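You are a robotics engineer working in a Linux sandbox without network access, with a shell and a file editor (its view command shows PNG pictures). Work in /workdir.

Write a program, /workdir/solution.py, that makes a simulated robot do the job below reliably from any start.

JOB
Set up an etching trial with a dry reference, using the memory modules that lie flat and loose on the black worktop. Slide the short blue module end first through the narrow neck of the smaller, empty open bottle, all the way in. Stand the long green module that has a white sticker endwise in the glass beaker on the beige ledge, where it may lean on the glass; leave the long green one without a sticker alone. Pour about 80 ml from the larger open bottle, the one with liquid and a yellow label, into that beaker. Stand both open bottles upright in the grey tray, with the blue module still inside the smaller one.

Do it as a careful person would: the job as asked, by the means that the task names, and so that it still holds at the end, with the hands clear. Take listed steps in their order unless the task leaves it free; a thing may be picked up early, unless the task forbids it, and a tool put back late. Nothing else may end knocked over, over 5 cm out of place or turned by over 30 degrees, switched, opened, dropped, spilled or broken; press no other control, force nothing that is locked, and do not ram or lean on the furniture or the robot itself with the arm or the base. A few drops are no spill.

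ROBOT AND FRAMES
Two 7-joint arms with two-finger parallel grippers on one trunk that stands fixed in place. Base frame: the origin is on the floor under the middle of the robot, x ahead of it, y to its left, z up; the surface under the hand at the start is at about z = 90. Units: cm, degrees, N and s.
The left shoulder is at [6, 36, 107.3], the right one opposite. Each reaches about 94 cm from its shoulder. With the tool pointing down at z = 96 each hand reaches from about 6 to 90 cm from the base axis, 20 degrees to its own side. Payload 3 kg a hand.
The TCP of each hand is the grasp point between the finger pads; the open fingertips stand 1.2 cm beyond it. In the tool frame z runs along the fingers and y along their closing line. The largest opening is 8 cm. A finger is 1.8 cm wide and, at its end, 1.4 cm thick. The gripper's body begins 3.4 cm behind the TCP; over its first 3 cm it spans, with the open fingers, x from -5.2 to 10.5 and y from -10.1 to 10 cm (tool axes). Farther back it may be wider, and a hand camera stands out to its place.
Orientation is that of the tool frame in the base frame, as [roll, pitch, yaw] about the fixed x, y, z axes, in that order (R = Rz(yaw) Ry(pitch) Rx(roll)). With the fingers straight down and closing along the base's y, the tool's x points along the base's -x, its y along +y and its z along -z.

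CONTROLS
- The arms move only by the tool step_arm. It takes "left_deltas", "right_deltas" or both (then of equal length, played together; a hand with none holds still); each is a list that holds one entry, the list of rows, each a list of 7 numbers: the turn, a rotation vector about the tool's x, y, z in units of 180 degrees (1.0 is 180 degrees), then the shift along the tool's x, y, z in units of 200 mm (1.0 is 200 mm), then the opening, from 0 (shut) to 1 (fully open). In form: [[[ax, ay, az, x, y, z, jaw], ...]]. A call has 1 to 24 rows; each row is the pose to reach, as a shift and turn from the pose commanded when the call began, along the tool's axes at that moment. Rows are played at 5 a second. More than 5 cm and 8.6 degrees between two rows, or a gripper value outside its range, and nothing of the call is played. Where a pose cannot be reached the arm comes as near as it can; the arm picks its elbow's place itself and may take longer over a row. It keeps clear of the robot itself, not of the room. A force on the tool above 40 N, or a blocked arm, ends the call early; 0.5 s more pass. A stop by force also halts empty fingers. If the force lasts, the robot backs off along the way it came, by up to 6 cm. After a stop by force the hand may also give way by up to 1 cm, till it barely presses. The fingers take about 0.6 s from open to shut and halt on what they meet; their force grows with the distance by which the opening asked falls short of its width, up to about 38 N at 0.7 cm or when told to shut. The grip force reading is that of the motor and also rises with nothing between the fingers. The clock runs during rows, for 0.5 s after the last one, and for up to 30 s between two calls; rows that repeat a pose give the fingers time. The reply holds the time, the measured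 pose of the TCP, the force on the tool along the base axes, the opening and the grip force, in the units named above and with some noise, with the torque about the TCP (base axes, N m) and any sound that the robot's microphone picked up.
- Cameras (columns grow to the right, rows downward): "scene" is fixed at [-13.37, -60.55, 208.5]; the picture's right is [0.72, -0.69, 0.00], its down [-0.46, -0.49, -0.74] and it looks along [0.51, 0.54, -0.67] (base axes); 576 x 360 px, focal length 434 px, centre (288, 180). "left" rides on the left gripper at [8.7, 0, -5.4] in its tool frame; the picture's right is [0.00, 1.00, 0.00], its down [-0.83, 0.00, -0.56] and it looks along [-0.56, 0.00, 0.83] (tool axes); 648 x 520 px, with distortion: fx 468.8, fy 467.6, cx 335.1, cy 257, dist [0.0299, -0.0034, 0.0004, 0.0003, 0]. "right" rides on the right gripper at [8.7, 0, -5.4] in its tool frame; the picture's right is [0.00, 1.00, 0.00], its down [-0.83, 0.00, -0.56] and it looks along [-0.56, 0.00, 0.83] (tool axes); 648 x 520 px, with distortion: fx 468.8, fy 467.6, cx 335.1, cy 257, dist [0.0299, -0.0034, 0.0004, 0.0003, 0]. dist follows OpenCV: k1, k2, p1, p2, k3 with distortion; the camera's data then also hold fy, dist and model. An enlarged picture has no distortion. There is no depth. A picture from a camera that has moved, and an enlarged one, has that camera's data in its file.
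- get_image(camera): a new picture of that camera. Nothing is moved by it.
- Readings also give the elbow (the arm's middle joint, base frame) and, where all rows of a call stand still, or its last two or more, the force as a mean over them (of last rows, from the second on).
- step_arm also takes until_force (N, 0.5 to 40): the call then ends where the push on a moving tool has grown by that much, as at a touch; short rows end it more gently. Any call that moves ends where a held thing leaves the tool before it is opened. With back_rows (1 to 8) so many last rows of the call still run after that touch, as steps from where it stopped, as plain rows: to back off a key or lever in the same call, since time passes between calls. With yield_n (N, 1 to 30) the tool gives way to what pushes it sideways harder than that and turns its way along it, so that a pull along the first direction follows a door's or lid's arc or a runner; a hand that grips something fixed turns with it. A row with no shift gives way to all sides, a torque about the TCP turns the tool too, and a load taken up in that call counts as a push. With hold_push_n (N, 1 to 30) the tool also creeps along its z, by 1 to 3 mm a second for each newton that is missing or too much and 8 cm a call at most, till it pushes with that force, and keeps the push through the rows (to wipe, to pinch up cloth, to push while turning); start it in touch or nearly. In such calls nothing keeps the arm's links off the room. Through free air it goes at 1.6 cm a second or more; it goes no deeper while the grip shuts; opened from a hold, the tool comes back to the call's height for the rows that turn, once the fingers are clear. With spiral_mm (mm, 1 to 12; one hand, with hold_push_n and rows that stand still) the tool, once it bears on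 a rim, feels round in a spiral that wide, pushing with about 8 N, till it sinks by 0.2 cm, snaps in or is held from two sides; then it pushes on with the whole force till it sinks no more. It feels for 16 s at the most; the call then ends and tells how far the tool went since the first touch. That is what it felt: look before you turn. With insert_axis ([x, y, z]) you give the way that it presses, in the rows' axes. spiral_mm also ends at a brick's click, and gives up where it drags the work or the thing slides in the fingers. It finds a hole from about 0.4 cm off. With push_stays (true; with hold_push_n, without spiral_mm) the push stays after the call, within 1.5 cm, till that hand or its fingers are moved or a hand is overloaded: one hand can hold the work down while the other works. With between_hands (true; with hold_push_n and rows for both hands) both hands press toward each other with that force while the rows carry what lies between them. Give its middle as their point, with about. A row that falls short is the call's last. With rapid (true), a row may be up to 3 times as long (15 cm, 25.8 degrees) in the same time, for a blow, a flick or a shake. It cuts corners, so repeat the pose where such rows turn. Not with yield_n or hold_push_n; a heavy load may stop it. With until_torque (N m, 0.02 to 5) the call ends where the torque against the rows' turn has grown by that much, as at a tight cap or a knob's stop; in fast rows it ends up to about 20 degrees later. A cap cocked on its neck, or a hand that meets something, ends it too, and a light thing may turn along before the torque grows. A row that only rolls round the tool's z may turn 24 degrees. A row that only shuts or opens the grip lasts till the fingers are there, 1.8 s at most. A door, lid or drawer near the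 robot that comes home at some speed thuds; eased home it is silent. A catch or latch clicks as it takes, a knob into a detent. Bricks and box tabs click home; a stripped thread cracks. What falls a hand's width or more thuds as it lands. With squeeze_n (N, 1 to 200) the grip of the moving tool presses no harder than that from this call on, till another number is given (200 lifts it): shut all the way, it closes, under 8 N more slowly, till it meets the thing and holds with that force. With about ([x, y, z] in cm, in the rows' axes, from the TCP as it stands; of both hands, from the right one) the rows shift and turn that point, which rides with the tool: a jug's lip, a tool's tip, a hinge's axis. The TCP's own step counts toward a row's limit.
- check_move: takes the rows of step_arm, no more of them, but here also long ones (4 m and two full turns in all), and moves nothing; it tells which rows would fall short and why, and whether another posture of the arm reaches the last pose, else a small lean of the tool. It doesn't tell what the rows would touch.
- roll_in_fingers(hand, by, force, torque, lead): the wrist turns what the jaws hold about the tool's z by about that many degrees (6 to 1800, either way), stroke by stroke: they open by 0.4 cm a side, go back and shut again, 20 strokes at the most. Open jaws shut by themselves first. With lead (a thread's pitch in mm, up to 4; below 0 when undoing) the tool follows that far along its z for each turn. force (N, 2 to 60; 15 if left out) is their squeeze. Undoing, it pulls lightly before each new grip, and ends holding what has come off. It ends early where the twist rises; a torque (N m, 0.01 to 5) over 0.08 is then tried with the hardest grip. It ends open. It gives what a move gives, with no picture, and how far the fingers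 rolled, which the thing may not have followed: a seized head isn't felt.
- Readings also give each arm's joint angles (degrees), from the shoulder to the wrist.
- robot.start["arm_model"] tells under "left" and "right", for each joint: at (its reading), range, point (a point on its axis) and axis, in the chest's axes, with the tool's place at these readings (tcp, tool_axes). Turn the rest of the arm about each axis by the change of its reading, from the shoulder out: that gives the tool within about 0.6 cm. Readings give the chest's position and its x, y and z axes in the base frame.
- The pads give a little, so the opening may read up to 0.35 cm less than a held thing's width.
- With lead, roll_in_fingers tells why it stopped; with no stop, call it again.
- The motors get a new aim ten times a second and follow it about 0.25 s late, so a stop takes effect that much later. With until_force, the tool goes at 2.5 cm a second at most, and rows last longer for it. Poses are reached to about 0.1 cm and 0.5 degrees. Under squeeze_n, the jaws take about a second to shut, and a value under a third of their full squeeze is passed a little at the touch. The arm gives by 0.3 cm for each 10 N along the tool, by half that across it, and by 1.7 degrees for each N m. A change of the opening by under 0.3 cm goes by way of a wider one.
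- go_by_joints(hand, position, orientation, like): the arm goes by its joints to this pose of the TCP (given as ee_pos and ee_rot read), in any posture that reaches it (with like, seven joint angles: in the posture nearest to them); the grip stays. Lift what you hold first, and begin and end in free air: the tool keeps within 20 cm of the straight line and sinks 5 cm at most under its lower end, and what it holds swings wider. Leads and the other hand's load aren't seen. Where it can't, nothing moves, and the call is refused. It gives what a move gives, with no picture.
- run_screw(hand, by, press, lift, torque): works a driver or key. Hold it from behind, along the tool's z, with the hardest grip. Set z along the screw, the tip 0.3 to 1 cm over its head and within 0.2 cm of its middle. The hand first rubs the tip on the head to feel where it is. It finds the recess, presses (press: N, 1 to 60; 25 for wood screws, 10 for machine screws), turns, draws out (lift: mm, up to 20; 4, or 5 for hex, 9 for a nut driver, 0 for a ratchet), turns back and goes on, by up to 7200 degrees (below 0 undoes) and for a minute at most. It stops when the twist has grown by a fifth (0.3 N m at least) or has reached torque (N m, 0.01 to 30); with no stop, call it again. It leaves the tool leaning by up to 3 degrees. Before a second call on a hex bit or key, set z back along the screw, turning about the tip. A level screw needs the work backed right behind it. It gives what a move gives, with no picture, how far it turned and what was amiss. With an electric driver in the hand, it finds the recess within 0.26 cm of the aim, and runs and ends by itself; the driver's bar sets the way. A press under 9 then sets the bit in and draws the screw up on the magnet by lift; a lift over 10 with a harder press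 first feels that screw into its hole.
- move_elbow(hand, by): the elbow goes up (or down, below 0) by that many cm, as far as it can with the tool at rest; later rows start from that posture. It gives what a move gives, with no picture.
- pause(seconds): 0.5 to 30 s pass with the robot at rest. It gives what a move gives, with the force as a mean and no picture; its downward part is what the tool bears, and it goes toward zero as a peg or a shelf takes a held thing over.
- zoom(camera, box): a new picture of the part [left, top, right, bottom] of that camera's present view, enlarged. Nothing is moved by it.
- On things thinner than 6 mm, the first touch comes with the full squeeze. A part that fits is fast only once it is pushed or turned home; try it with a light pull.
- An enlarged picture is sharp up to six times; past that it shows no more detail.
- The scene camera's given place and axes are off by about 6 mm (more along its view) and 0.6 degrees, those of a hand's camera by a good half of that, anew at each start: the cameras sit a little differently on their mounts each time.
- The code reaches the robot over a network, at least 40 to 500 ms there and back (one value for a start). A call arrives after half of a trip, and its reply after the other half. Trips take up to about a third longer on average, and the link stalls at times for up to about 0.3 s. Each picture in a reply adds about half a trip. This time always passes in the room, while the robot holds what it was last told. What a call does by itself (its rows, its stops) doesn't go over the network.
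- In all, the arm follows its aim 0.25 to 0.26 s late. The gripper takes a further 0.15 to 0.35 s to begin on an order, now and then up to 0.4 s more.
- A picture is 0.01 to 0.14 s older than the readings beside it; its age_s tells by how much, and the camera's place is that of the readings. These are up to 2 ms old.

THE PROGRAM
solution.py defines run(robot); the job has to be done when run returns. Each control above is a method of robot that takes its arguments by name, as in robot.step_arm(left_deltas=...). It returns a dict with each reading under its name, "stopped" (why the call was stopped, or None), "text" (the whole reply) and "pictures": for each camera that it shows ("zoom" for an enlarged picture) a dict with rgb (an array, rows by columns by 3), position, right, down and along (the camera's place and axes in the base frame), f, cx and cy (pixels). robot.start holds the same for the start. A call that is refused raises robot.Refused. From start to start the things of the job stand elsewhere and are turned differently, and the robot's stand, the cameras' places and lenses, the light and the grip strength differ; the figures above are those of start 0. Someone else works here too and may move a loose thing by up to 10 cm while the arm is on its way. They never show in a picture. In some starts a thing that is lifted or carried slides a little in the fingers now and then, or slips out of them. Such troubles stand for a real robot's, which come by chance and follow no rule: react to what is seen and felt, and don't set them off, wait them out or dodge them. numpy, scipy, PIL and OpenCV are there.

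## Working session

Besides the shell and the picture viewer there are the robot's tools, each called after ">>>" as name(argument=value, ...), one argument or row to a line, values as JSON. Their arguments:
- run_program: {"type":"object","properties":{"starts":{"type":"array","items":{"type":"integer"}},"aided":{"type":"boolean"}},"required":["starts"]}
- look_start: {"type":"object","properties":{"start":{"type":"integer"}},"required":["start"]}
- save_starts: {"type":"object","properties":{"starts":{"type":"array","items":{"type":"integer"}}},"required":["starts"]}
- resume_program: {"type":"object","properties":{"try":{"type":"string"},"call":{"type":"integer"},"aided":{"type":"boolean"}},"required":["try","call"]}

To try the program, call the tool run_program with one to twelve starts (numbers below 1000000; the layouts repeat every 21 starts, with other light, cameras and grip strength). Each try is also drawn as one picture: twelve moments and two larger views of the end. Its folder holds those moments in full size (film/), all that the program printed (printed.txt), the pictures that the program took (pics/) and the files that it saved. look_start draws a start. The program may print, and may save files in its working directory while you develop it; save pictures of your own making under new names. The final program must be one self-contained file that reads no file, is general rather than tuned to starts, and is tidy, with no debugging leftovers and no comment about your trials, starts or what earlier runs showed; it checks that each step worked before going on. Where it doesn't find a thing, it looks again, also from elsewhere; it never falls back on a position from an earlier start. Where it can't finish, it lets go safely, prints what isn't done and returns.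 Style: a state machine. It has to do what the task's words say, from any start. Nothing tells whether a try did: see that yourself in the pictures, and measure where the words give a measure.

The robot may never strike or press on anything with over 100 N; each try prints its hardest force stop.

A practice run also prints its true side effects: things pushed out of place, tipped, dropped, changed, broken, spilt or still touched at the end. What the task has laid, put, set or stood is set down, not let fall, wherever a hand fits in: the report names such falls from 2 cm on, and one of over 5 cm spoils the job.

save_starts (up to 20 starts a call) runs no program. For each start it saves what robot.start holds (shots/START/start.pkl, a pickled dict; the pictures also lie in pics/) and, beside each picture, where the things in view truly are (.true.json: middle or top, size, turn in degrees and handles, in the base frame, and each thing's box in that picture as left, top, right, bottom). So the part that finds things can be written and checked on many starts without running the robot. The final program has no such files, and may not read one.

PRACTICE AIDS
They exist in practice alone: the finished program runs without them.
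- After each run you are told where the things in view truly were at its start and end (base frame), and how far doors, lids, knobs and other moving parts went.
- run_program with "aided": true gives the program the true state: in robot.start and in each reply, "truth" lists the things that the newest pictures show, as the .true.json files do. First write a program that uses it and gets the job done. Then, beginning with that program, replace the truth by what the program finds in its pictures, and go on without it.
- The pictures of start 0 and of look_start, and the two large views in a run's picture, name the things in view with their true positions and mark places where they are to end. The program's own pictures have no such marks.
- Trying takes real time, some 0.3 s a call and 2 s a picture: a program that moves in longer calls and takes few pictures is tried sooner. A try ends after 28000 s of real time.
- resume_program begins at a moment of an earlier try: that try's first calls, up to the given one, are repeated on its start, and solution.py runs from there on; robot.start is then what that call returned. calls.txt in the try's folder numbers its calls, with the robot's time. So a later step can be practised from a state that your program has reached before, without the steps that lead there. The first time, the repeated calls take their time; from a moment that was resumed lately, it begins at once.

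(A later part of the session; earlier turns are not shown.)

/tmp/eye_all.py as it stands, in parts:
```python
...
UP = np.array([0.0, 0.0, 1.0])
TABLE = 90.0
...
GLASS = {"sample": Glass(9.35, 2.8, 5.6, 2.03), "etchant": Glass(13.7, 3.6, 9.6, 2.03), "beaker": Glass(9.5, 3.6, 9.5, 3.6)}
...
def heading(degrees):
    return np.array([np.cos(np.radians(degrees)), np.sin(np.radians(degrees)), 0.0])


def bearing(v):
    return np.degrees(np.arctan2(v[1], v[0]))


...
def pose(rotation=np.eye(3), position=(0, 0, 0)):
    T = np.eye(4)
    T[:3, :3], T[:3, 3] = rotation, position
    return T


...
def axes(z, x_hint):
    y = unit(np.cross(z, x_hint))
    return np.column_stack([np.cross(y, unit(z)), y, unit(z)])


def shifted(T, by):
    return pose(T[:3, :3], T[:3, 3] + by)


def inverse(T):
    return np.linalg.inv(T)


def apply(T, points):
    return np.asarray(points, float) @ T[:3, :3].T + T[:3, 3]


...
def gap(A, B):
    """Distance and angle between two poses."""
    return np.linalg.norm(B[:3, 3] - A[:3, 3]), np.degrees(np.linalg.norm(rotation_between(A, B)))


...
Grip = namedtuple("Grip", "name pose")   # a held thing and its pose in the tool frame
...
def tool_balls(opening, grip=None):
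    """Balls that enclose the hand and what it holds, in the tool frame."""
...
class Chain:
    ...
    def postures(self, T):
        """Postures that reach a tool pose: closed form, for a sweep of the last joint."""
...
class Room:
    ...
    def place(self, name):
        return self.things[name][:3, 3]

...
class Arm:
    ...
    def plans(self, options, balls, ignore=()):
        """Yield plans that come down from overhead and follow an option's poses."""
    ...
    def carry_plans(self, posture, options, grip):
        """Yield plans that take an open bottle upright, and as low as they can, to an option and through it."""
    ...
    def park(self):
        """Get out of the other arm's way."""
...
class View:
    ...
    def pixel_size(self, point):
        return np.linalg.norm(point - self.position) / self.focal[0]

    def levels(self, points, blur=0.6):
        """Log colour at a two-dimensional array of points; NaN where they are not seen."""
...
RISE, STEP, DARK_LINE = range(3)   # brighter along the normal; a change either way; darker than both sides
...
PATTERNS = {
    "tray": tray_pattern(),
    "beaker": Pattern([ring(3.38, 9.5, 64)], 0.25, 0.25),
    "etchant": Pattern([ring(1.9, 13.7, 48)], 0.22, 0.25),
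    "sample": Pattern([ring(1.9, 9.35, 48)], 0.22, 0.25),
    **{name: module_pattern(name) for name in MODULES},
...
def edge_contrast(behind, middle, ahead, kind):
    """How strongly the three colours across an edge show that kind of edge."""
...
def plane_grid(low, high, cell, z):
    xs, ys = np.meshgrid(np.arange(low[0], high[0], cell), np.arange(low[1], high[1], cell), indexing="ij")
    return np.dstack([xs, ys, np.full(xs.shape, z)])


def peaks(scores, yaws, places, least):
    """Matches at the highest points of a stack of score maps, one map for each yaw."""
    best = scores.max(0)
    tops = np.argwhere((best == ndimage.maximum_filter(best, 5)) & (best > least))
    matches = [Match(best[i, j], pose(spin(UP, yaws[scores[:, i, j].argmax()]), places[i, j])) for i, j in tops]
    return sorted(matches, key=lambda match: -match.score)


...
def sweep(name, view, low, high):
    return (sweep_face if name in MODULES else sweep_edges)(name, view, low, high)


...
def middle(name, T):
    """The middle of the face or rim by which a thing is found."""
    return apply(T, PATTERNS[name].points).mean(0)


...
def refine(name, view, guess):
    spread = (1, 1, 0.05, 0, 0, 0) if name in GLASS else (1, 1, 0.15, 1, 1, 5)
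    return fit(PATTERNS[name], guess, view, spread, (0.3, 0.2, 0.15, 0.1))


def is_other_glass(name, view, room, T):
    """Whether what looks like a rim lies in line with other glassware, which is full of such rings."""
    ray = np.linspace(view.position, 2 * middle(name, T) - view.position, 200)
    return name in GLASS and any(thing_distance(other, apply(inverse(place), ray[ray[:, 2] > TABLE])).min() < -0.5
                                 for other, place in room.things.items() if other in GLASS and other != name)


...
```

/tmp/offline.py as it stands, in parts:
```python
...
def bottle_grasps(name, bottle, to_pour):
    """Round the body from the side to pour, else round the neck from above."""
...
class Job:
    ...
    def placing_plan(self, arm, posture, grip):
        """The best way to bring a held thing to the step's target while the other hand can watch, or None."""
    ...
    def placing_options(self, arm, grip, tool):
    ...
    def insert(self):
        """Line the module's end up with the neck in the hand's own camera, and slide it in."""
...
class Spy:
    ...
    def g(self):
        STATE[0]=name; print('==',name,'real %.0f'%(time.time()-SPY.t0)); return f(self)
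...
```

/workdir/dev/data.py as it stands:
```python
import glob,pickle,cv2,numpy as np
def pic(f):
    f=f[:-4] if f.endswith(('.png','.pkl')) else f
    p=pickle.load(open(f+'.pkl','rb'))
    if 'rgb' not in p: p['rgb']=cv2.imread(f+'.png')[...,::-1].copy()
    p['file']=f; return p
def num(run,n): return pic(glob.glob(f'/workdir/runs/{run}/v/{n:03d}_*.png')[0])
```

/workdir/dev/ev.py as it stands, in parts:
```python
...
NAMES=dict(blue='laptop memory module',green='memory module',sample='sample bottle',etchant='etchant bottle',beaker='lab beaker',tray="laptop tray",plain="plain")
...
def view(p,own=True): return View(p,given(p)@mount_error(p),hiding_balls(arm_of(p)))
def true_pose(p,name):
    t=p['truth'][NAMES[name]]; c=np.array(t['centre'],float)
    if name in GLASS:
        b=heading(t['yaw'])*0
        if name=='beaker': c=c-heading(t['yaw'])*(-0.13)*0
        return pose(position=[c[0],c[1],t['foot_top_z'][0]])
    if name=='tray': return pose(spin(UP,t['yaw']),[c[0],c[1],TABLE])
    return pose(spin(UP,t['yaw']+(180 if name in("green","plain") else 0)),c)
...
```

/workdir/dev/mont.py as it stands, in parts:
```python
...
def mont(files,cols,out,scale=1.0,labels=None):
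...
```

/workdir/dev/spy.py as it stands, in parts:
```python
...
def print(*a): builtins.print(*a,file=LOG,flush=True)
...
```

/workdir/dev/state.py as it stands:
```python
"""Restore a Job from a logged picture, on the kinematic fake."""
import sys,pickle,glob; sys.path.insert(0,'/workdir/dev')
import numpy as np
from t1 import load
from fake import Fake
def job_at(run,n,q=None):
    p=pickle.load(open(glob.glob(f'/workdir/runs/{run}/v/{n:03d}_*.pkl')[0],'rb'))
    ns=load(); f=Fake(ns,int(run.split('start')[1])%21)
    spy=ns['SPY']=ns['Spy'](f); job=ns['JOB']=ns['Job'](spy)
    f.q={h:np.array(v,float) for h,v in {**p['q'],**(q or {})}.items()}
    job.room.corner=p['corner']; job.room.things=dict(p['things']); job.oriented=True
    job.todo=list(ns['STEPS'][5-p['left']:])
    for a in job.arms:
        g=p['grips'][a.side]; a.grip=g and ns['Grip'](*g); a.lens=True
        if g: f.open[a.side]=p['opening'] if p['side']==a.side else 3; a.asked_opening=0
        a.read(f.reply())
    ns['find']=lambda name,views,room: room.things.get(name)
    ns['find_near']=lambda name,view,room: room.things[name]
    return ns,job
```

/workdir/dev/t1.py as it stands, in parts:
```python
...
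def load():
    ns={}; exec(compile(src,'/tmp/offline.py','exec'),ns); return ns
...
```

View /workdir/viz/f1.png

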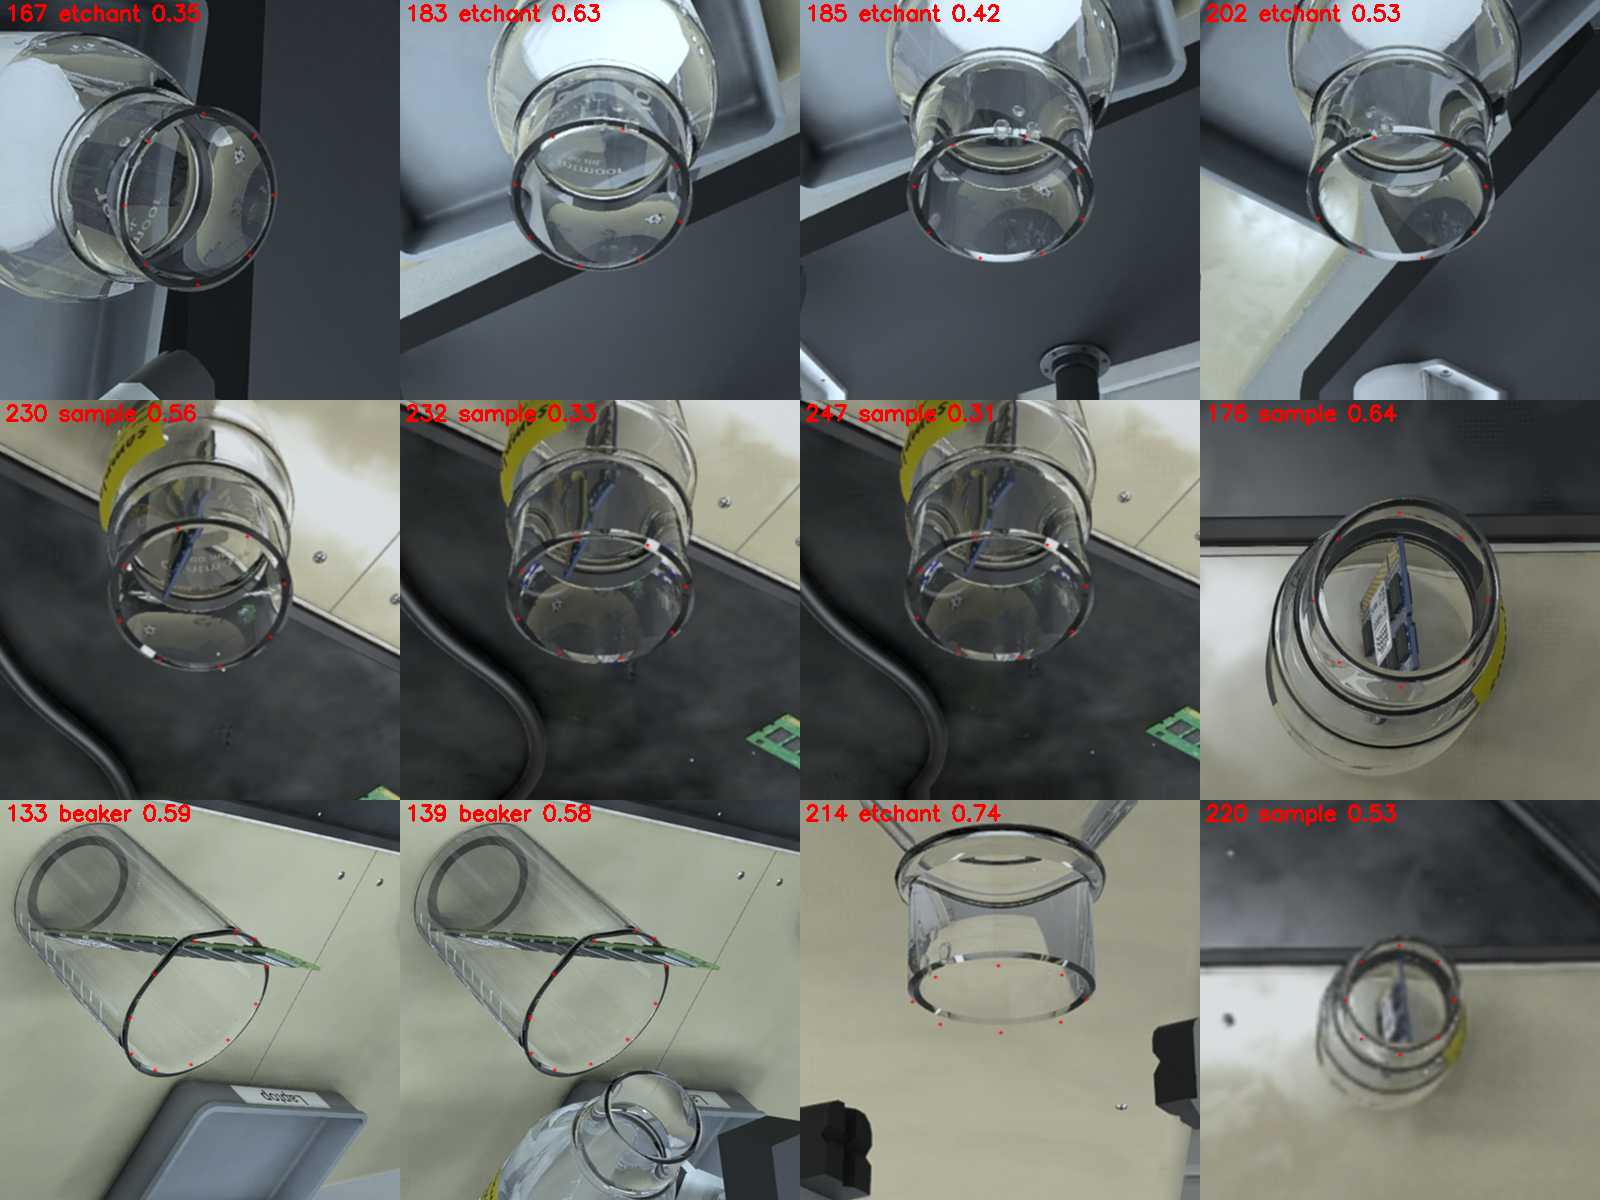

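```bash
cd /workdir; cat > dev/set.py <<'E'
"""Cases: pictures in which a standing glass is in view, with its true pose."""
from ev import *
def cases(name,runs='01[345]_*'):
    out=[]; seen=[]
    for f in sorted(glob.glob(f'/workdir/runs/{runs}/v/*.pkl')):
        p=pickle.load(open(f,'rb'))
        if NAMES[name] not in p['truth'] or p['state']=='orient' or any(g and g[0]==name for g in p.get('grips',{}).values()): continue
        p=pic(f); T=true_pose(p,name)
        if T[2,3]>91: continue
        v=view(p); L=v.levels(apply(T,PATTERNS[name].points)[None])
        if np.isfinite(L).mean()<0.7: continue
        key=np.r_[v.position,v.focal[0]/50,T[:2,3]]
        if any(np.abs(key-k).max()<0.7 for k in seen): continue
        seen.append(key); out.append((f.split('runs/')[1].replace('/v/',':').replace('.pkl',''),v,T,p))
    return out
E
cat > /tmp/g.py <<'E'
import sys; sys.path.insert(0,'dev')
from set import *
ims=[]
for name in ('sample','etchant','beaker'):
    C=cases(name); rs=np.arange(1.2,4.0,0.04); zs=np.arange(0,GLASS[name].height+1,0.08)
    acc={k:[] for k in (DARK_LINE,STEP)}
    for lab,v,T,p in C:
        if v.pixel_size(middle(name,T))>0.06: continue
        s,T2=refine(name,v,T)
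        if s<0.5 or gap(T,T2)[0]>0.7: continue
        A=np.array([heading(a) for a in range(0,360,10)]); Tn=np.array([heading(a+90) for a in range(0,360,10)])
        P=T2[:3,3]+rs[None,:,None,None]*A+zs[:,None,None,None]*UP
        ac=np.cross(P-v.position,Tn); ac/=np.linalg.norm(ac,axis=-1,keepdims=True)
        for k,w in ((DARK_LINE,0.2),(STEP,0.06)):
            b,m,a=(v.levels((P+ac*o).reshape(len(zs),-1,3),0.6).reshape(P.shape) for o in (-w,0,w))
            acc[k].append(np.nanmean(np.clip(edge_contrast(b,m,a,k)/0.25,0,1),-1))
    print(name,len(C),len(acc[STEP]))
    for k in acc:
        M=np.nanmean(acc[k],0); M=np.nan_to_num(M)
        tops=np.argwhere((M==ndimage.maximum_filter(M,5))&(M>0.33))
        print('  kind',k,sorted([(round(M[i,j],2),round(rs[j],2),round(zs[i],2)) for i,j in tops],reverse=True)[:10])
        im=cv2.applyColorMap((M[::-1]*330).clip(0,255).astype(np.uint8),cv2.COLORMAP_INFERNO); ims.append(cv2.resize(im,None,fx=2.5,fy=5,interpolation=cv2.INTER_NEAREST))
mont(ims,6,'viz/rings.png')
E
OMP_NUM_THREADS=1 timeout 550 python -W ignore /tmp/g.py | sed 's/np.float[0-9]*//g'
```

```text
sample 55 30
  kind 2 [((0.85), (1.92), (9.36)), ((0.49), (2.72), (4.96)), ((0.46), (2.2), (6.56)), ((0.36), (2.12), (5.76)), ((0.36), (2.0), (5.84)), ((0.36), (1.8), (6.72))]
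  kind 1 [((0.91), (2.0), (9.36)), ((0.91), (1.84), (9.28)), ((0.78), (2.76), (5.04)), ((0.74), (2.16), (6.48)), ((0.74), (2.04), (5.68)), ((0.74), (1.96), (6.48)), ((0.73), (2.36), (6.96)), ((0.67), (2.68), (4.0)), ((0.66), (2.76), (0.4)), ((0.63), (2.8), (3.28))]
etchant 48 25
  kind 2 [((0.89), (1.92), (13.76)), ((0.47), (1.84), (11.2)), ((0.44), (2.2), (11.04)), ((0.4), (2.08), (10.4)), ((0.36), (3.52), (8.16)), ((0.35), (2.24), (12.32))]
  kind 1 [((0.97), (1.84), (13.68)), ((0.96), (1.96), (13.76)), ((0.85), (1.76), (11.2)), ((0.82), (1.8), (11.6)), ((0.81), (2.28), (11.12)), ((0.78), (2.28), (11.76)), ((0.78), (2.28), (11.44)), ((0.77), (2.28), (12.16)), ((0.76), (2.24), (12.56)), ((0.66), (3.56), (8.08))]
beaker 66 32
  kind 2 [((0.75), (3.4), (9.52))]
  kind 1 [((0.93), (3.52), (9.6)), ((0.78), (2.24), (0.16)), ((0.72), (2.76), (0.16)), ((0.59), (3.28), (0.32)), ((0.5), (2.44), (0.96)), ((0.45), (3.0), (1.12)), ((0.43), (3.48), (1.52)), ((0.41), (3.44), (1.84)), ((0.41), (3.16), (1.36)), ((0.41), (2.16), (1.52))]
```

View /workdir/viz/rings.png

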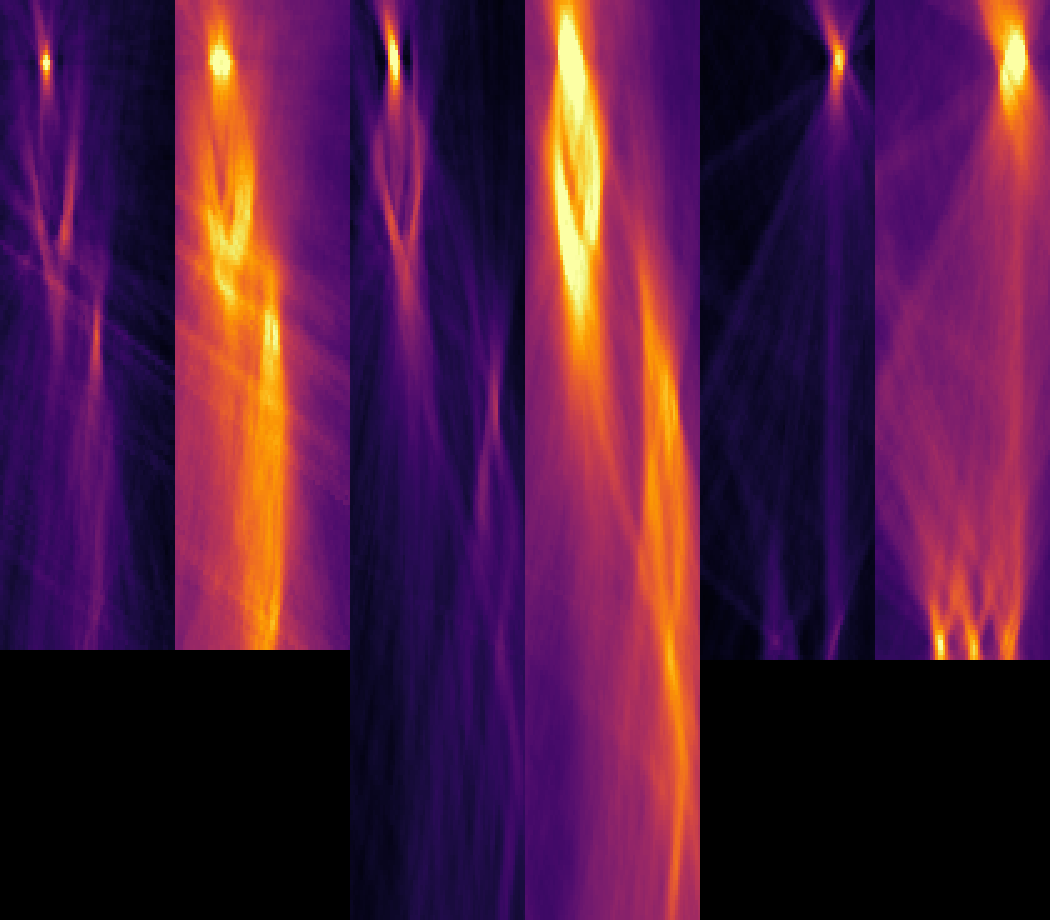

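```bash
cd /workdir; cat > /tmp/o.py <<'E'
import sys; sys.path.insert(0,'dev')
from set import *
def grain(v,place_grid,cell,eps,sig):
    px=v.pixel_size(place_grid.mean((0,1)))
    L=v.levels(place_grid,0.5*cell/px).mean(2)
    gx,gy=np.gradient(L); g=np.nan_to_num(gx+1j*gy)
    sm=lambda a: cv2.GaussianBlur(a.astype(np.float32),(0,0),sig/cell)
    return (sm((g*g).real)+1j*sm((g*g).imag))/(sm(np.abs(g)**2)+(eps*cell)**2)
def sweep2(name,v,low,high,cell=0.08,eps=0.15,sig=0.09):
    pat=PATTERNS[name]; m=int(np.linalg.norm(pat.points[:,:2],axis=1).max()/cell)+2
    places=plane_grid(low-m*cell,high+m*cell,cell,TABLE)
    G=grain(v,places+UP*pat.points[0,2],cell,eps,sig)
    K=np.zeros((2*m+1,2*m+1),complex); c=np.round(pat.points/cell).astype(int)+m
    np.add.at(K,(c[:,0],c[:,1]),(pat.normals[:,0]+1j*pat.normals[:,1])**2/len(c))
    S=sum(cv2.matchTemplate(f(G).astype(np.float32),f(K).astype(np.float32),cv2.TM_CCORR) for f in (np.real,np.imag))
    return S,places[m:-m,m:-m]
if __name__=='__main__':
  for name in ('sample','etchant','beaker'):
    C=cases(name)
    for eps,sig in ((0.1,0.09),(0.25,0.09),(0.25,0.14),(0.6,0.09)):
        R=[]
        for lab,v,T,p in C:
            Tt=T
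            S,P=sweep2(name,v,T[:2,3]-11,T[:2,3]+11,eps=eps,sig=sig)
            d=np.linalg.norm(P[...,:2]-T[:2,3],axis=-1)
            R.append((S[d<0.9].max(),S[d>1.2].max(),lab))
        t=np.array([r[0] for r in R]); f=np.array([r[1] for r in R])
        print(name,len(C),eps,sig,'true',np.percentile(t,[0,5,25,50]),'false',np.percentile(f,[50,75,95,100]),'wrong',(f>t).sum(),'margin',np.percentile(t-f,[0,5,25]))
        if (eps,sig)==(0.25,0.09): print('   ',[(l,round(float(a),2),round(float(b),2)) for a,b,l in sorted(R,key=lambda r:r[0]-r[1])[:7]])
E
OMP_NUM_THREADS=1 timeout 550 python -W ignore /tmp/o.py
```

```text
sample 55 0.1 0.09 true [0.42 0.52 0.72 0.87] false [0.67 0.77 0.83 0.92] wrong 5 margin [-0.11 -0.06  0.1 ]
sample 55 0.25 0.09 true [0.41 0.47 0.7  0.85] false [0.63 0.74 0.8  0.9 ] wrong 5 margin [-0.12 -0.06  0.12]
    [('013_start0:085_stand_l', 0.57, 0.68), ('015_start110:190_check_r', 0.7, 0.76), ('014_start17:002_o_r', 0.74, 0.8), ('015_start110:191_check_l', 0.78, 0.83), ('013_start0:181_check_r', 0.85, 0.9), ('015_start110:036_insert_l', 0.53, 0.47), ('015_start108:139_survey_r', 0.83, 0.76)]
sample 55 0.25 0.14 true [0.34 0.44 0.67 0.83] false [0.65 0.74 0.81 0.87] wrong 5 margin [-0.17 -0.05  0.09]
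sample 55 0.6 0.09 true [0.33 0.41 0.61 0.75] false [0.52 0.64 0.76 0.84] wrong 5 margin [-0.09 -0.07  0.13]
etchant 48 0.1 0.09 true [0.62 0.68 0.84 0.93] false [0.64 0.75 0.81 0.89] wrong 3 margin [-0.08  0.    0.14]
etchant 48 0.25 0.09 true [0.61 0.65 0.83 0.92] false [0.61 0.69 0.79 0.88] wrong 2 margin [-0.11  0.04  0.18]
    [('015_start105:214_stow_rz', 0.66, 0.77), ('013_start0:167_stow_l', 0.61, 0.61), ('013_start0:149_stow_r', 0.61, 0.58), ('015_start110:148_stow_rz', 0.65, 0.61), ('015_start110:173_stow_lz', 0.7, 0.66), ('014_start11:004_survey_l', 0.94, 0.88), ('014_start15:001_o_l', 0.7, 0.62)]
etchant 48 0.25 0.14 true [0.56 0.62 0.81 0.91] false [0.64 0.73 0.79 0.87] wrong 3 margin [-0.17  0.01  0.13]
etchant 48 0.6 0.09 true [0.54 0.59 0.77 0.85] false [0.51 0.58 0.71 0.83] wrong 1 margin [-0.18  0.04  0.2 ]
beaker 66 0.1 0.09 true [0.45 0.63 0.83 0.87] false [0.41 0.46 0.54 0.81] wrong 2 margin [-0.03  0.06  0.38]
beaker 66 0.25 0.09 true [0.45 0.63 0.81 0.86] false [0.37 0.44 0.51 0.74] wrong 1 margin [-0.03  0.11  0.4 ]
    [('015_start105:207_stow_rz', 0.59, 0.62), ('014_start17:005_survey_l', 0.8, 0.74), ('015_start108:118_stand_r', 0.46, 0.36), ('015_start105:098_stand_r', 0.45, 0.35), ('014_start11:004_survey_l', 0.84, 0.7), ('015_start110:083_stand_r', 0.67, 0.44), ('015_start110:089_stand_r', 0.61, 0.37)]
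beaker 66 0.25 0.14 true [0.44 0.63 0.8  0.85] false [0.39 0.46 0.58 0.77] wrong 2 margin [-0.02  0.08  0.35]
beaker 66 0.6 0.09 true [0.44 0.6  0.75 0.82] false [0.31 0.38 0.45 0.56] wrong 1 margin [-0.01  0.21  0.42]
```

```bash
cd /workdir; cat > /tmp/o2.py <<'E'
import sys; sys.path.insert(0,'dev'); sys.path.insert(0,'/tmp')
from set import *
from o import sweep2
PROF={'sample':[(2.8,0.5),(2.8,4.9),(2.68,5.4),(2.35,5.9),(2.05,6.3),(2.3,6.6),(2.3,6.85),(2.02,7.0),(2.02,9.35)],
'etchant':[(3.55,0.6),(3.55,8.0),(3.4,8.8),(2.9,9.7),(2.1,10.6),(2.3,10.95),(2.3,11.2),(2.02,11.35),(2.02,13.7)],
'beaker':[(3.45,0.3),(3.45,9.5)]}
def outline(name,T,eye):
    r,z=np.array(PROF[name]).T; e=eye-T[:3,3]
    zs=np.linspace(z[0],z[-1],40); rs=np.interp(zs,z,r); A=np.array([heading(a) for a in range(0,360,6)])
    P=(rs[:,None,None]*A+zs[:,None,None]*UP).reshape(-1,3); Tn=np.tile(np.cross(UP,A),(len(zs),1))
    t=(zs[None]-e[2])/(P[:,2:]-e[2]); Q=e[:2]+t[...,None]*(P[:,None,:2]-e[:2])
    keep=(np.linalg.norm(Q,axis=-1)-rs).min(1)>-0.02
    P,Tn=P[keep],Tn[keep]
    d=(P-e); d/=np.linalg.norm(d,axis=1)[:,None]; c=d.mean(0); B=axes(c,(0.01,1,0.02)); ang=np.degrees(np.arctan2(d@B[:,0],d@B[:,1]))
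    idx=np.unique((ang//7.5),return_index=True)[1]
    return P[idx]+T[:3,3],Tn[idx]
def along(v,P,Tn,w=0.12,eps=0.25):
    ray=P-v.position; n=np.cross(ray,Tn); n/=np.linalg.norm(n,axis=1)[:,None]; t=np.cross(n,ray); t/=np.linalg.norm(t,axis=1)[:,None]
    px=v.pixel_size(P.mean(0)); cell=max(0.05,px*0.7); o=np.arange(-2,3)*cell
    G=P[:,None,None]+o[None,:,None,None]*n[:,None,None]+o[None,None,:,None]*t[:,None,None]
    L=v.levels(G.reshape(len(P),-1,3),0.5*cell/px).mean(2).reshape(len(P),5,5)
    En,Et=((np.diff(L,axis=a)**2).mean((1,2)) for a in (1,2))
    c=(En-Et)/(En+Et+(eps*cell)**2)
    return np.nansum(c)/max(np.isfinite(c).sum(),len(c)/2)
if __name__=='__main__':
  allr={}
  for name in ('sample','etchant','beaker'):
    R=[]
    for lab,v,T,p in cases(name):
        c1=[shifted(t,UP*(T-t)[2,3]) for _,t in sweep(name,v,T[:2,3]-11,T[:2,3]+11)[:6]]
        S,P=sweep2(name,v,T[:2,3]-11,T[:2,3]+11); c2=[shifted(t,UP*(T-t)[2,3]) for _,t in peaks(S[None],[0],P,0.3)[:8]]
        rows=[]
        for k,c in [(0,T)]+[(1,c) for c in c1]+[(2,c) for c in c2]:
            s,t=refine(name,v,c); pat=PATTERNS[name]
            if gap(T,t)[0]>0.9 and any(o!=name and NAMES[o] in p['truth'] and is_other_glass(name,v,type('R',(),{'things':{o:true_pose(p,o)}}),t) for o in GLASS): continue
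            rows.append((k,gap(T,t)[0],s,along(v,apply(t,pat.points),pat.tangents),along(v,*outline(name,t,v.position))))
        R.append((lab,np.array(rows)))
    allr[name]=R
  pickle.dump(allr,open('/tmp/allr.pkl','wb'))
E
OMP_NUM_THREADS=1 timeout 570 python -W ignore /tmp/o2.py; cat > /tmp/o3.py <<'E'
import pickle,numpy as np
np.set_printoptions(precision=2, suppress=True, linewidth=200)
allr=pickle.load(open('/tmp/allr.pkl','rb'))
for name,R in allr.items():
    print(name,'true found by sweep1',np.mean([((r[:,0]==1)&(r[:,1]<.9)).any() for _,r in R]),'sweep2',np.mean([((r[:,0]==2)&(r[:,1]<.9)).any() for _,r in R]))
    for w in ((1,0,0),(0,1,0),(0,0,1),(1,1,0),(0,1,1),(1,1,1),(1,1,2)):
        w=np.array(w)/sum(w); t=[];f=[]
        for lab,r in R:
            s=r[:,2:]@w; t.append(s[r[:,1]<0.9].max(initial=0)); f.append(s[r[:,1]>1.1].max(initial=0))
        t,f=np.array(t),np.array(f)
        print('  ',w,'true',np.percentile(t,[0,5,25,50]),'false',np.percentile(f,[50,75,95,100]),'wrong',(f>t).sum(),'margin',np.percentile(t-f,[0,5,25]),[R[i][0][4:] for i in np.argsort(t-f)[:2]])
E
python /tmp/o3.py
```

```text
sample true found by sweep1 0.9818181818181818 sweep2 1.0
   [1. 0. 0.] true [0.33 0.57 0.65 0.78] false [0.41 0.52 0.67 0.74] wrong 2 margin [-0.17  0.04  0.21] ['start110:047_insert_l', 'start105:232_pick_bottle_r']
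   [0. 1. 0.] true [0.56 0.59 0.74 0.89] false [0.52 0.65 0.76 0.79] wrong 2 margin [-0.01  0.01  0.19] ['start110:190_check_r', 'start17:002_o_r']
   [0. 0. 1.] true [0.23 0.39 0.58 0.74] false [0.19 0.25 0.37 0.42] wrong 0 margin [0.06 0.21 0.37] ['start110:036_insert_l', 'start0:040_insert_r']
   [0.5 0.5 0. ] true [0.45 0.59 0.7  0.83] false [0.44 0.55 0.69 0.73] wrong 0 margin [0.01 0.07 0.24] ['start110:191_check_l', 'start110:047_insert_l']
   [0.  0.5 0.5] true [0.4  0.49 0.66 0.78] false [0.34 0.41 0.54 0.58] wrong 0 margin [0.12 0.16 0.31] ['start110:190_check_r', 'start110:191_check_l']
   [0.33 0.33 0.33] true [0.43 0.53 0.68 0.83] false [0.35 0.43 0.56 0.61] wrong 0 margin [0.1  0.17 0.3 ] ['start110:191_check_l', 'start110:047_insert_l']
   [0.25 0.25 0.5 ] true [0.42 0.49 0.66 0.79] false [0.32 0.39 0.51 0.56] wrong 0 margin [0.14 0.18 0.34] ['start110:191_check_l', 'start110:047_insert_l']
etchant true found by sweep1 0.9791666666666666 sweep2 1.0
   [1. 0. 0.] true [0.33 0.46 0.69 0.85] false [0.3  0.37 0.54 0.63] wrong 2 margin [-0.15  0.08  0.32] ['start105:167_stow_lz', 'start15:001_o_l']
   [0. 1. 0.] true [0.58 0.72 0.88 0.93] false [0.33 0.45 0.74 0.84] wrong 0 margin [0.   0.14 0.35] ['start0:167_stow_l', 'start105:220_survey_r']
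   [0. 0. 1.] true [0.52 0.57 0.72 0.8 ] false [0.26 0.35 0.48 0.53] wrong 0 margin [0.26 0.3  0.45] ['start105:214_stow_rz', 'start106:086_survey_l']
   [0.5 0.5 0. ] true [0.55 0.61 0.79 0.88] false [0.28 0.4  0.63 0.72] wrong 0 margin [0.02 0.11 0.3 ] ['start105:167_stow_lz', 'start0:167_stow_l']
   [0.  0.5 0.5] true [0.61 0.7  0.78 0.86] false [0.3  0.37 0.56 0.68] wrong 0 margin [0.19 0.26 0.41] ['start105:220_survey_r', 'start14:005_survey_l']
   [0.33 0.33 0.33] true [0.6  0.65 0.73 0.84] false [0.25 0.35 0.54 0.65] wrong 0 margin [0.2  0.24 0.38] ['start105:167_stow_lz', 'start15:001_o_l']
   [0.25 0.25 0.5 ] true [0.62 0.65 0.72 0.83] false [0.26 0.34 0.5  0.62] wrong 0 margin [0.25 0.29 0.42] ['start105:220_survey_r', 'start15:001_o_l']
beaker true found by sweep1 0.9848484848484849 sweep2 0.9848484848484849
   [1. 0. 0.] true [0.14 0.33 0.76 0.85] false [0.24 0.29 0.39 0.44] wrong 4 margin [-0.3  -0.03  0.42] ['start105:207_stow_rz', 'start110:083_stand_r']
   [0. 1. 0.] true [0.06 0.66 0.79 0.84] false [0.31 0.36 0.45 0.65] wrong 1 margin [-0.59  0.28  0.45] ['start105:207_stow_rz', 'start105:098_stand_r']
   [0. 0. 1.] true [0.46 0.5  0.72 0.82] false [0.23 0.35 0.45 0.62] wrong 1 margin [-0.03  0.14  0.4 ] ['start105:207_stow_rz', 'start105:098_stand_r']
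   [0.5 0.5 0. ] true [0.1  0.55 0.74 0.84] false [0.25 0.29 0.36 0.54] wrong 1 margin [-0.45  0.16  0.49] ['start105:207_stow_rz', 'start105:098_stand_r']
   [0.  0.5 0.5] true [0.33 0.61 0.74 0.84] false [0.26 0.31 0.44 0.64] wrong 1 margin [-0.31  0.27  0.44] ['start105:207_stow_rz', 'start105:098_stand_r']
   [0.33 0.33 0.33] true [0.26 0.53 0.74 0.83] false [0.23 0.28 0.35 0.57] wrong 1 margin [-0.31  0.2   0.49] ['start105:207_stow_rz', 'start105:098_stand_r']
   [0.25 0.25 0.5 ] true [0.35 0.51 0.75 0.83] false [0.23 0.29 0.37 0.58] wrong 1 margin [-0.24  0.19  0.48] ['start105:207_stow_rz', 'start105:098_stand_r']
```

```bash
cd /workdir; ls runs/015_start108/v | grep png | sed -n '40,50p' | tr '\n' ' '; cat > /tmp/r.py <<'E'
import sys,time; sys.path.insert(0,'dev')
from state import *
ns,job=job_at('015_start108',139); globals().update({k:v for k,v in ns.items() if k[0]!='_'})
print({k:T[:3,3].round(1).tolist() for k,T in job.room.things.items()},job.room.corner, job.room.things['green'][:3,0])
for a in job.arms: a.park()
name='etchant'
opts=bottle_grasps(name,job.room.place(name),True)
for arm in job.arms:
    t=time.time()
    for rank,plan in enumerate(arm.plans(opts,tool_balls(8),[name])):
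        thing=job.room.things.pop(name); grip=Grip(name,inverse(plan.poses[-1])@thing)
        po=job.placing_options(arm,grip,plan.poses[-1])
        on=list(islice(arm.carry_plans(plan.postures[-1],po,grip),2))
        T=plan.poses[-1]
        print(arm.side,rank,'c%.1f yaw %d pitch %d'%(plan.cost,bearing(T[:3,2]),np.degrees(np.arcsin(-T[2,2]))),plan.postures[-1].round(),[('%.1f'%o.cost,np.round(o.option.note)) for o in on], bool(on) and bool(job.placing_plan(arm,plan.postures[-1],grip)))
        job.room.things[name]=thing; arm.claimed=arm.claimed[:0]
        if rank>45: break
    print(time.time()-t)
E
OMP_NUM_THREADS=1 timeout 500 python /tmp/r.py | cut -c1-170
```

```text
109_stand_r.png 110_stand_lz.png 112_stand_r.png 113_stand_lz.png 118_stand_r.png 124_survey_l.png 125_survey_r.png 138_survey_l.png 139_survey_r.png 156_survey_r.png 157_survey_l.png {'tray': [27.4, -6.7, 89.9], 'beaker': [42.3, -3.0, 90.2], 'sample': [42.4, -27.0, 90.0], 'green': [42.4, -3.0, 97.0], 'etchant': [40.7, 20.9, 89.9]} [ 53.   -42.75] [-0.
  1 go_b l  t 2  [45.2, 46.49, 130.1] F [0, 0, 0] open 8.0 q [-80, -24, 48, 96, 15, 115, -8] 
  2 go_b l  t 4  [33.0, 68.17, 127.3] F [0, 0, 0] open 8.0 q [-79, -26, 22, 113, 9, 91, -14] 
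  3 go_b r  t 6  [31.0, -21.19, 133.18] F [0, 0, 0] open 8.0 q [34, -23, 8, 104, -18, 130, 48] 
  4 go_b r  t 8  [20.58, -27.17, 141.56] F [0, 0, 0] open 8.0 q [24, -46, -1, 103, 6, 129, 27] 
  5 go_b r  t 10  [29.4, -53.93, 132.9] F [0, 0, 0] open 8.0 q [-16, -33, -11, 109, -10, 118, 14] 
  6 go_b r  t 12  [28.99, -75.13, 125.94] F [0, 0, 0] open 8.0 q [-23, -24, -31, 113, -6, 85, 54] 
  7 go_b r  t 14  [33.0, -68.17, 127.3] F [0, 0, 0] open 8.0 q [-21, -26, -22, 113, -9, 91, 94] 
left 0 c1.1 yaw -120 pitch 20 [-47.   7.  44. 140.  49.  87.  31.] [] False
left 1 c1.2 yaw -120 pitch 20 [ 11.   5. -14. 140.  53.  92.  28.] [] False
left 2 c1.3 yaw -120 pitch 20 [-80.  22.  78. 142.  39.  77.  40.] [] False
left 3 c1.4 yaw -105 pitch 20 [-86.  -8.  81. 148.  67.  90.  28.] [] False
left 4 c1.6 yaw 59 pitch 20 [-35. -12.  86. 149. -55.  75. -35.] [] False
left 5 c1.7 yaw 59 pitch 20 [-37.  25.  91. 146. -73. 105. -23.] [] False
left 6 c1.8 yaw 119 pitch 20 [ -1.  28.  41. 113. -31. 118.  -5.] [] False
left 7 c1.9 yaw -135 pitch 20 [-18.  12.  18. 131.  40.  96.  28.] [] False
left 8 c1.8 yaw 119 pitch 29 [  5.  17.  32. 120. -26. 105. -11.] [] False
left 9 c1.8 yaw 135 pitch 29 [  8.  19.  25. 115. -17. 107.  -5.] [] False
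left 10 c1.9 yaw 135 pitch 29 [-22.  31.  58. 114. -25. 113.   7.] [] False
left 11 c1.7 yaw -135 pitch 29 [-39.   7.  42. 135.  37.  87.  31.] [] False
left 12 c1.8 yaw -135 pitch 29 [  7.   5.  -5. 135.  40.  90.  28.] [] False
left 13 c1.8 yaw -105 pitch 29 [-35.  -8.  33. 151.  62.  78.  34.] [] False
left 14 c1.9 yaw -105 pitch 20 [-99.  27.  94. 152.  46.  63.  43.] [] False
left 15 c1.9 yaw -135 pitch 29 [-72.  19.  76. 136.  27.  80.  40.] [] False
left 16 c2.0 yaw 119 pitch 29 [-23.  31.  65. 118. -35. 113.   1.] [] False
left 17 c2.0 yaw 59 pitch 29 [  4.  -9.  44. 150. -54.  71. -38.] [] False
left 18 c2.0 yaw -120 pitch 29 [-82.  -3.  81. 142.  50.  84.  31.] [] False
left 19 c2.0 yaw -105 pitch 29 [-66. -15.  63. 150.  67.  86.  31.] [] False
left 20 c2.1 yaw 119 pitch 29 [ 35.  15.   1. 120. -21. 102. -17.] [] False
left 21 c2.1 yaw -105 pitch 20 [ 41.  -2. -46. 149.  62.  82.  31.] [] False
left 22 c2.2 yaw -90 pitch 20 [-31. -10.  26. 158.  77.  79.  31.] [] False
left 23 c2.3 yaw -135 pitch 20 [-51.  18.  53. 132.  34.  90.  34.] [] False
left 24 c2.3 yaw -120 pitch 29 [-92.  35.  92. 146.  22.  64.  55.] [] False
left 25 c2.3 yaw -149 pitch 29 [-28.  12.  35. 128.  27.  93.  28.] [] False
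left 26 c2.3 yaw 119 pitch 20 [-25.  54.  74. 110. -42. 134.  16.] [] False
left 27 c2.3 yaw 75 pitch 29 [-39.  36.  91. 138. -65. 111. -17.] [] False
left 28 c2.4 yaw 135 pitch 29 [ 46.  18. -16. 116. -10. 105. -14.] [] False
left 29 c2.4 yaw 45 pitch 20 [ 41.  -8.  11. 157. -73.  75. -32.] [] False
left 30 c2.4 yaw -105 pitch 29 [ 22.  -8. -24. 151.  58.  72.  37.] [] False
left 31 c2.4 yaw -120 pitch 29 [-93. -33.  88. 140.  65. 108.  19.] [] False
left 32 c2.4 yaw 59 pitch 29 [-51.  30. 102. 148. -72. 100. -26.] [] False
left 33 c2.5 yaw 150 pitch 29 [ -1.  21.  29. 113.  -9. 109.   4.] [] False
left 34 c2.5 yaw 59 pitch 29 [ 55.  -6.  -7. 150. -58.  76. -35.] [] False
left 35 c2.5 yaw -135 pitch 20 [-77.  49.  79. 135.  10.  78.  58.] [] False
left 36 c2.6 yaw 135 pitch 20 [  7.  27.  27. 109. -19. 118.  -2.] [] False
left 37 c2.6 yaw -105 pitch 12 [-52.   5.  44. 147.  63.  87.  28.] [] False
left 38 c2.6 yaw -149 pitch 29 [-57.  22.  65. 129.  18.  89.  37.] [] False
left 39 c2.6 yaw 45 pitch 20 [-64.  17. 116. 156. -80.  90. -29.] [] False
left 40 c2.7 yaw 150 pitch 29 [-30.  36.  62. 112. -19. 113.  19.] [] False
left 41 c2.7 yaw 45 pitch 20 [ -6. -15.  57. 158. -67.  66. -35.] [] False
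left 42 c2.8 yaw -149 pitch 29 [ 19.  11. -13. 127.  32.  97.  22.] [] False
left 43 c2.8 yaw 135 pitch 20 [-19.  41.  58. 108. -27. 125.  13.] [] False
left 44 c2.9 yaw -105 pitch 12 [-88.  19.  81. 149.  55.  76.  34.] [] False
left 45 c2.9 yaw 150 pitch 29 [ 33.  19.  -7. 114.  -3. 108.  -5.] [] False
left 46 c3.0 yaw -149 pitch 20 [-25.  19.  30. 124.  28. 100.  28.] [] False
15.2753746509552
right 0 c1.8 yaw 29 pitch 20 [  74.   19.  -11.  121. -125.   37.  -32.] [] False
right 1 c1.9 yaw 14 pitch 20 [  80.   22.  -13.  118. -103.   47.  -41.] [] False
right 2 c1.9 yaw 29 pitch 20 [  43.   19.   21.  122. -127.   44.  -38.] [] False
right 3 c2.0 yaw 29 pitch 20 [  13.   29.   55.  124. -132.   55.  -47.] [] False
right 4 c2.0 yaw 135 pitch 29 [ 56.  31. -14. 100.  72.  76.  52.] [] False
right 5 c2.0 yaw 14 pitch 20 [  47.   22.   23.  119. -110.   58.  -44.] [] False
right 6 c2.1 yaw 14 pitch 20 [  17.   35.   58.  120. -119.   72.  -50.] [] False
right 7 c2.1 yaw 135 pitch 29 [ 13.  36.  38. 102.  47.  58.  61.] [] False
right 8 c2.5 yaw 29 pitch 29 [  75.   19.  -15.  118. -113.   25.  -44.] [] False
right 9 c2.5 yaw 44 pitch 29 [  49.   19.    9.  116. -140.   19.  -35.] [] False
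right 10 c2.6 yaw 75 pitch 29 [ 73.  19. -14. 117. 134.  22.  40.] [] False
right 11 c2.7 yaw 119 pitch 29 [ 34.  25.  15. 110.  73.  53.  55.] [] False
right 12 c2.7 yaw 75 pitch 29 [ 42.  20.  18. 115. 138.  16.  28.] [] False
right 13 c2.7 yaw 150 pitch 29 [ 59.  40. -21.  86.  67.  93.  49.] [] False
right 14 c2.7 yaw 29 pitch 29 [  38.   19.   25.  120. -116.   35.  -50.] [] False
right 15 c2.7 yaw 29 pitch 29 [   6.   32.   61.  122. -122.   49.  -59.] [] False
right 16 c2.8 yaw 14 pitch 29 [  42.   22.   26.  117. -100.   49.  -53.] [] False
right 17 c2.8 yaw 14 pitch 29 [   8.   40.   67.  119. -114.   70.  -59.] [] False
right 18 c2.9 yaw 135 pitch 20 [ 12.  39.  38. 101.  55.  64.  55.] [] False
right 19 c2.9 yaw 135 pitch 20 [42. 33.  1. 99. 73. 78. 49.] [] False
right 20 c2.9 yaw 150 pitch 29 [33. 39. 14. 87. 49. 81. 55.] [] False
right 21 c2.9 yaw 135 pitch 29 [ 97.  61. -74. 100. 108. 111.  52.] [] False
right 22 c3.0 yaw 75 pitch 29 [104.  25. -47. 120. 132.  31.  52.] [] False
right 23 c3.0 yaw 150 pitch 29 [ 7. 50. 49. 90. 25. 70. 67.] [] False
right 24 c3.0 yaw 119 pitch 29 [  6.  33.  48. 112.  57.  41.  61.] [] False
right 25 c3.1 yaw 14 pitch 29 [112.  30. -52. 117. -80.  24. -53.] [] False
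right 26 c3.1 yaw 29 pitch 12 [  86.   21.  -22.  122. -130.   45.  -23.] [] False
right 27 c3.2 yaw 14 pitch 12 [  78.   23.   -9.  119. -110.   57.  -35.] [] False
right 28 c3.3 yaw 29 pitch 12 [  44.   21.   22.  124. -134.   54.  -32.] [] False
right 29 c3.3 yaw 44 pitch 29 [  79.   20.  -23.  114. -146.   13.  -20.] [] False
right 30 c3.5 yaw 119 pitch 29 [102.  48. -68. 110. 107.  91.  55.] [] False
right 31 c3.5 yaw 135 pitch 20 [ 89.  54. -62.  99. 107. 110.  49.] [] False
right 32 c3.5 yaw 29 pitch 12 [  16.   30.   52.  126. -139.   64.  -41.] [] False
right 33 c3.5 yaw 14 pitch 12 [  36.   27.   37.  121. -119.   71.  -41.] [] False
right 34 c4.1 yaw 45 pitch 20 [  50.   18.   10.  121. -151.   32.  -23.] [] False
right 35 c4.3 yaw 44 pitch 29 [  15.   24.   45.  119. -136.   27.  -50.] [] False
right 36 c4.7 yaw 14 pitch 12 [ -76.  -28.  142.  118. -104.   47.  -32.] [] False
right 37 c5.2 yaw 75 pitch 20 [ 73.  18. -17. 122. 146.  35.  28.] [] False
right 38 c5.3 yaw 45 pitch 20 [  83.   19.  -24.  120. -153.   28.  -11.] [] False
right 39 c5.5 yaw 45 pitch 20 [  19.   23.   42.  123. -150.   37.  -35.] [] False
right 40 c5.5 yaw 59 pitch 29 [114.  32. -55. 116. 150.  20.  52.] [] False
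right 41 c5.7 yaw 75 pitch 20 [104.  25. -49. 123. 146.  41.  40.] [] False
right 42 c5.7 yaw 59 pitch 29 [-66. -32. 125. 116. 150.  20.  52.] [] False
right 43 c5.8 yaw 75 pitch 20 [ 36.  19.  21. 120. 148.  29.  16.] [] False
right 44 c8.5 yaw 45 pitch 12 [  65.   18.   -3.  124. -156.   42.  -14.] [] False
right 45 c10.0 yaw 45 pitch 12 [ -89.  -21.  150.  123. -156.   39.   -5.] [] False
14.461492776870728
```

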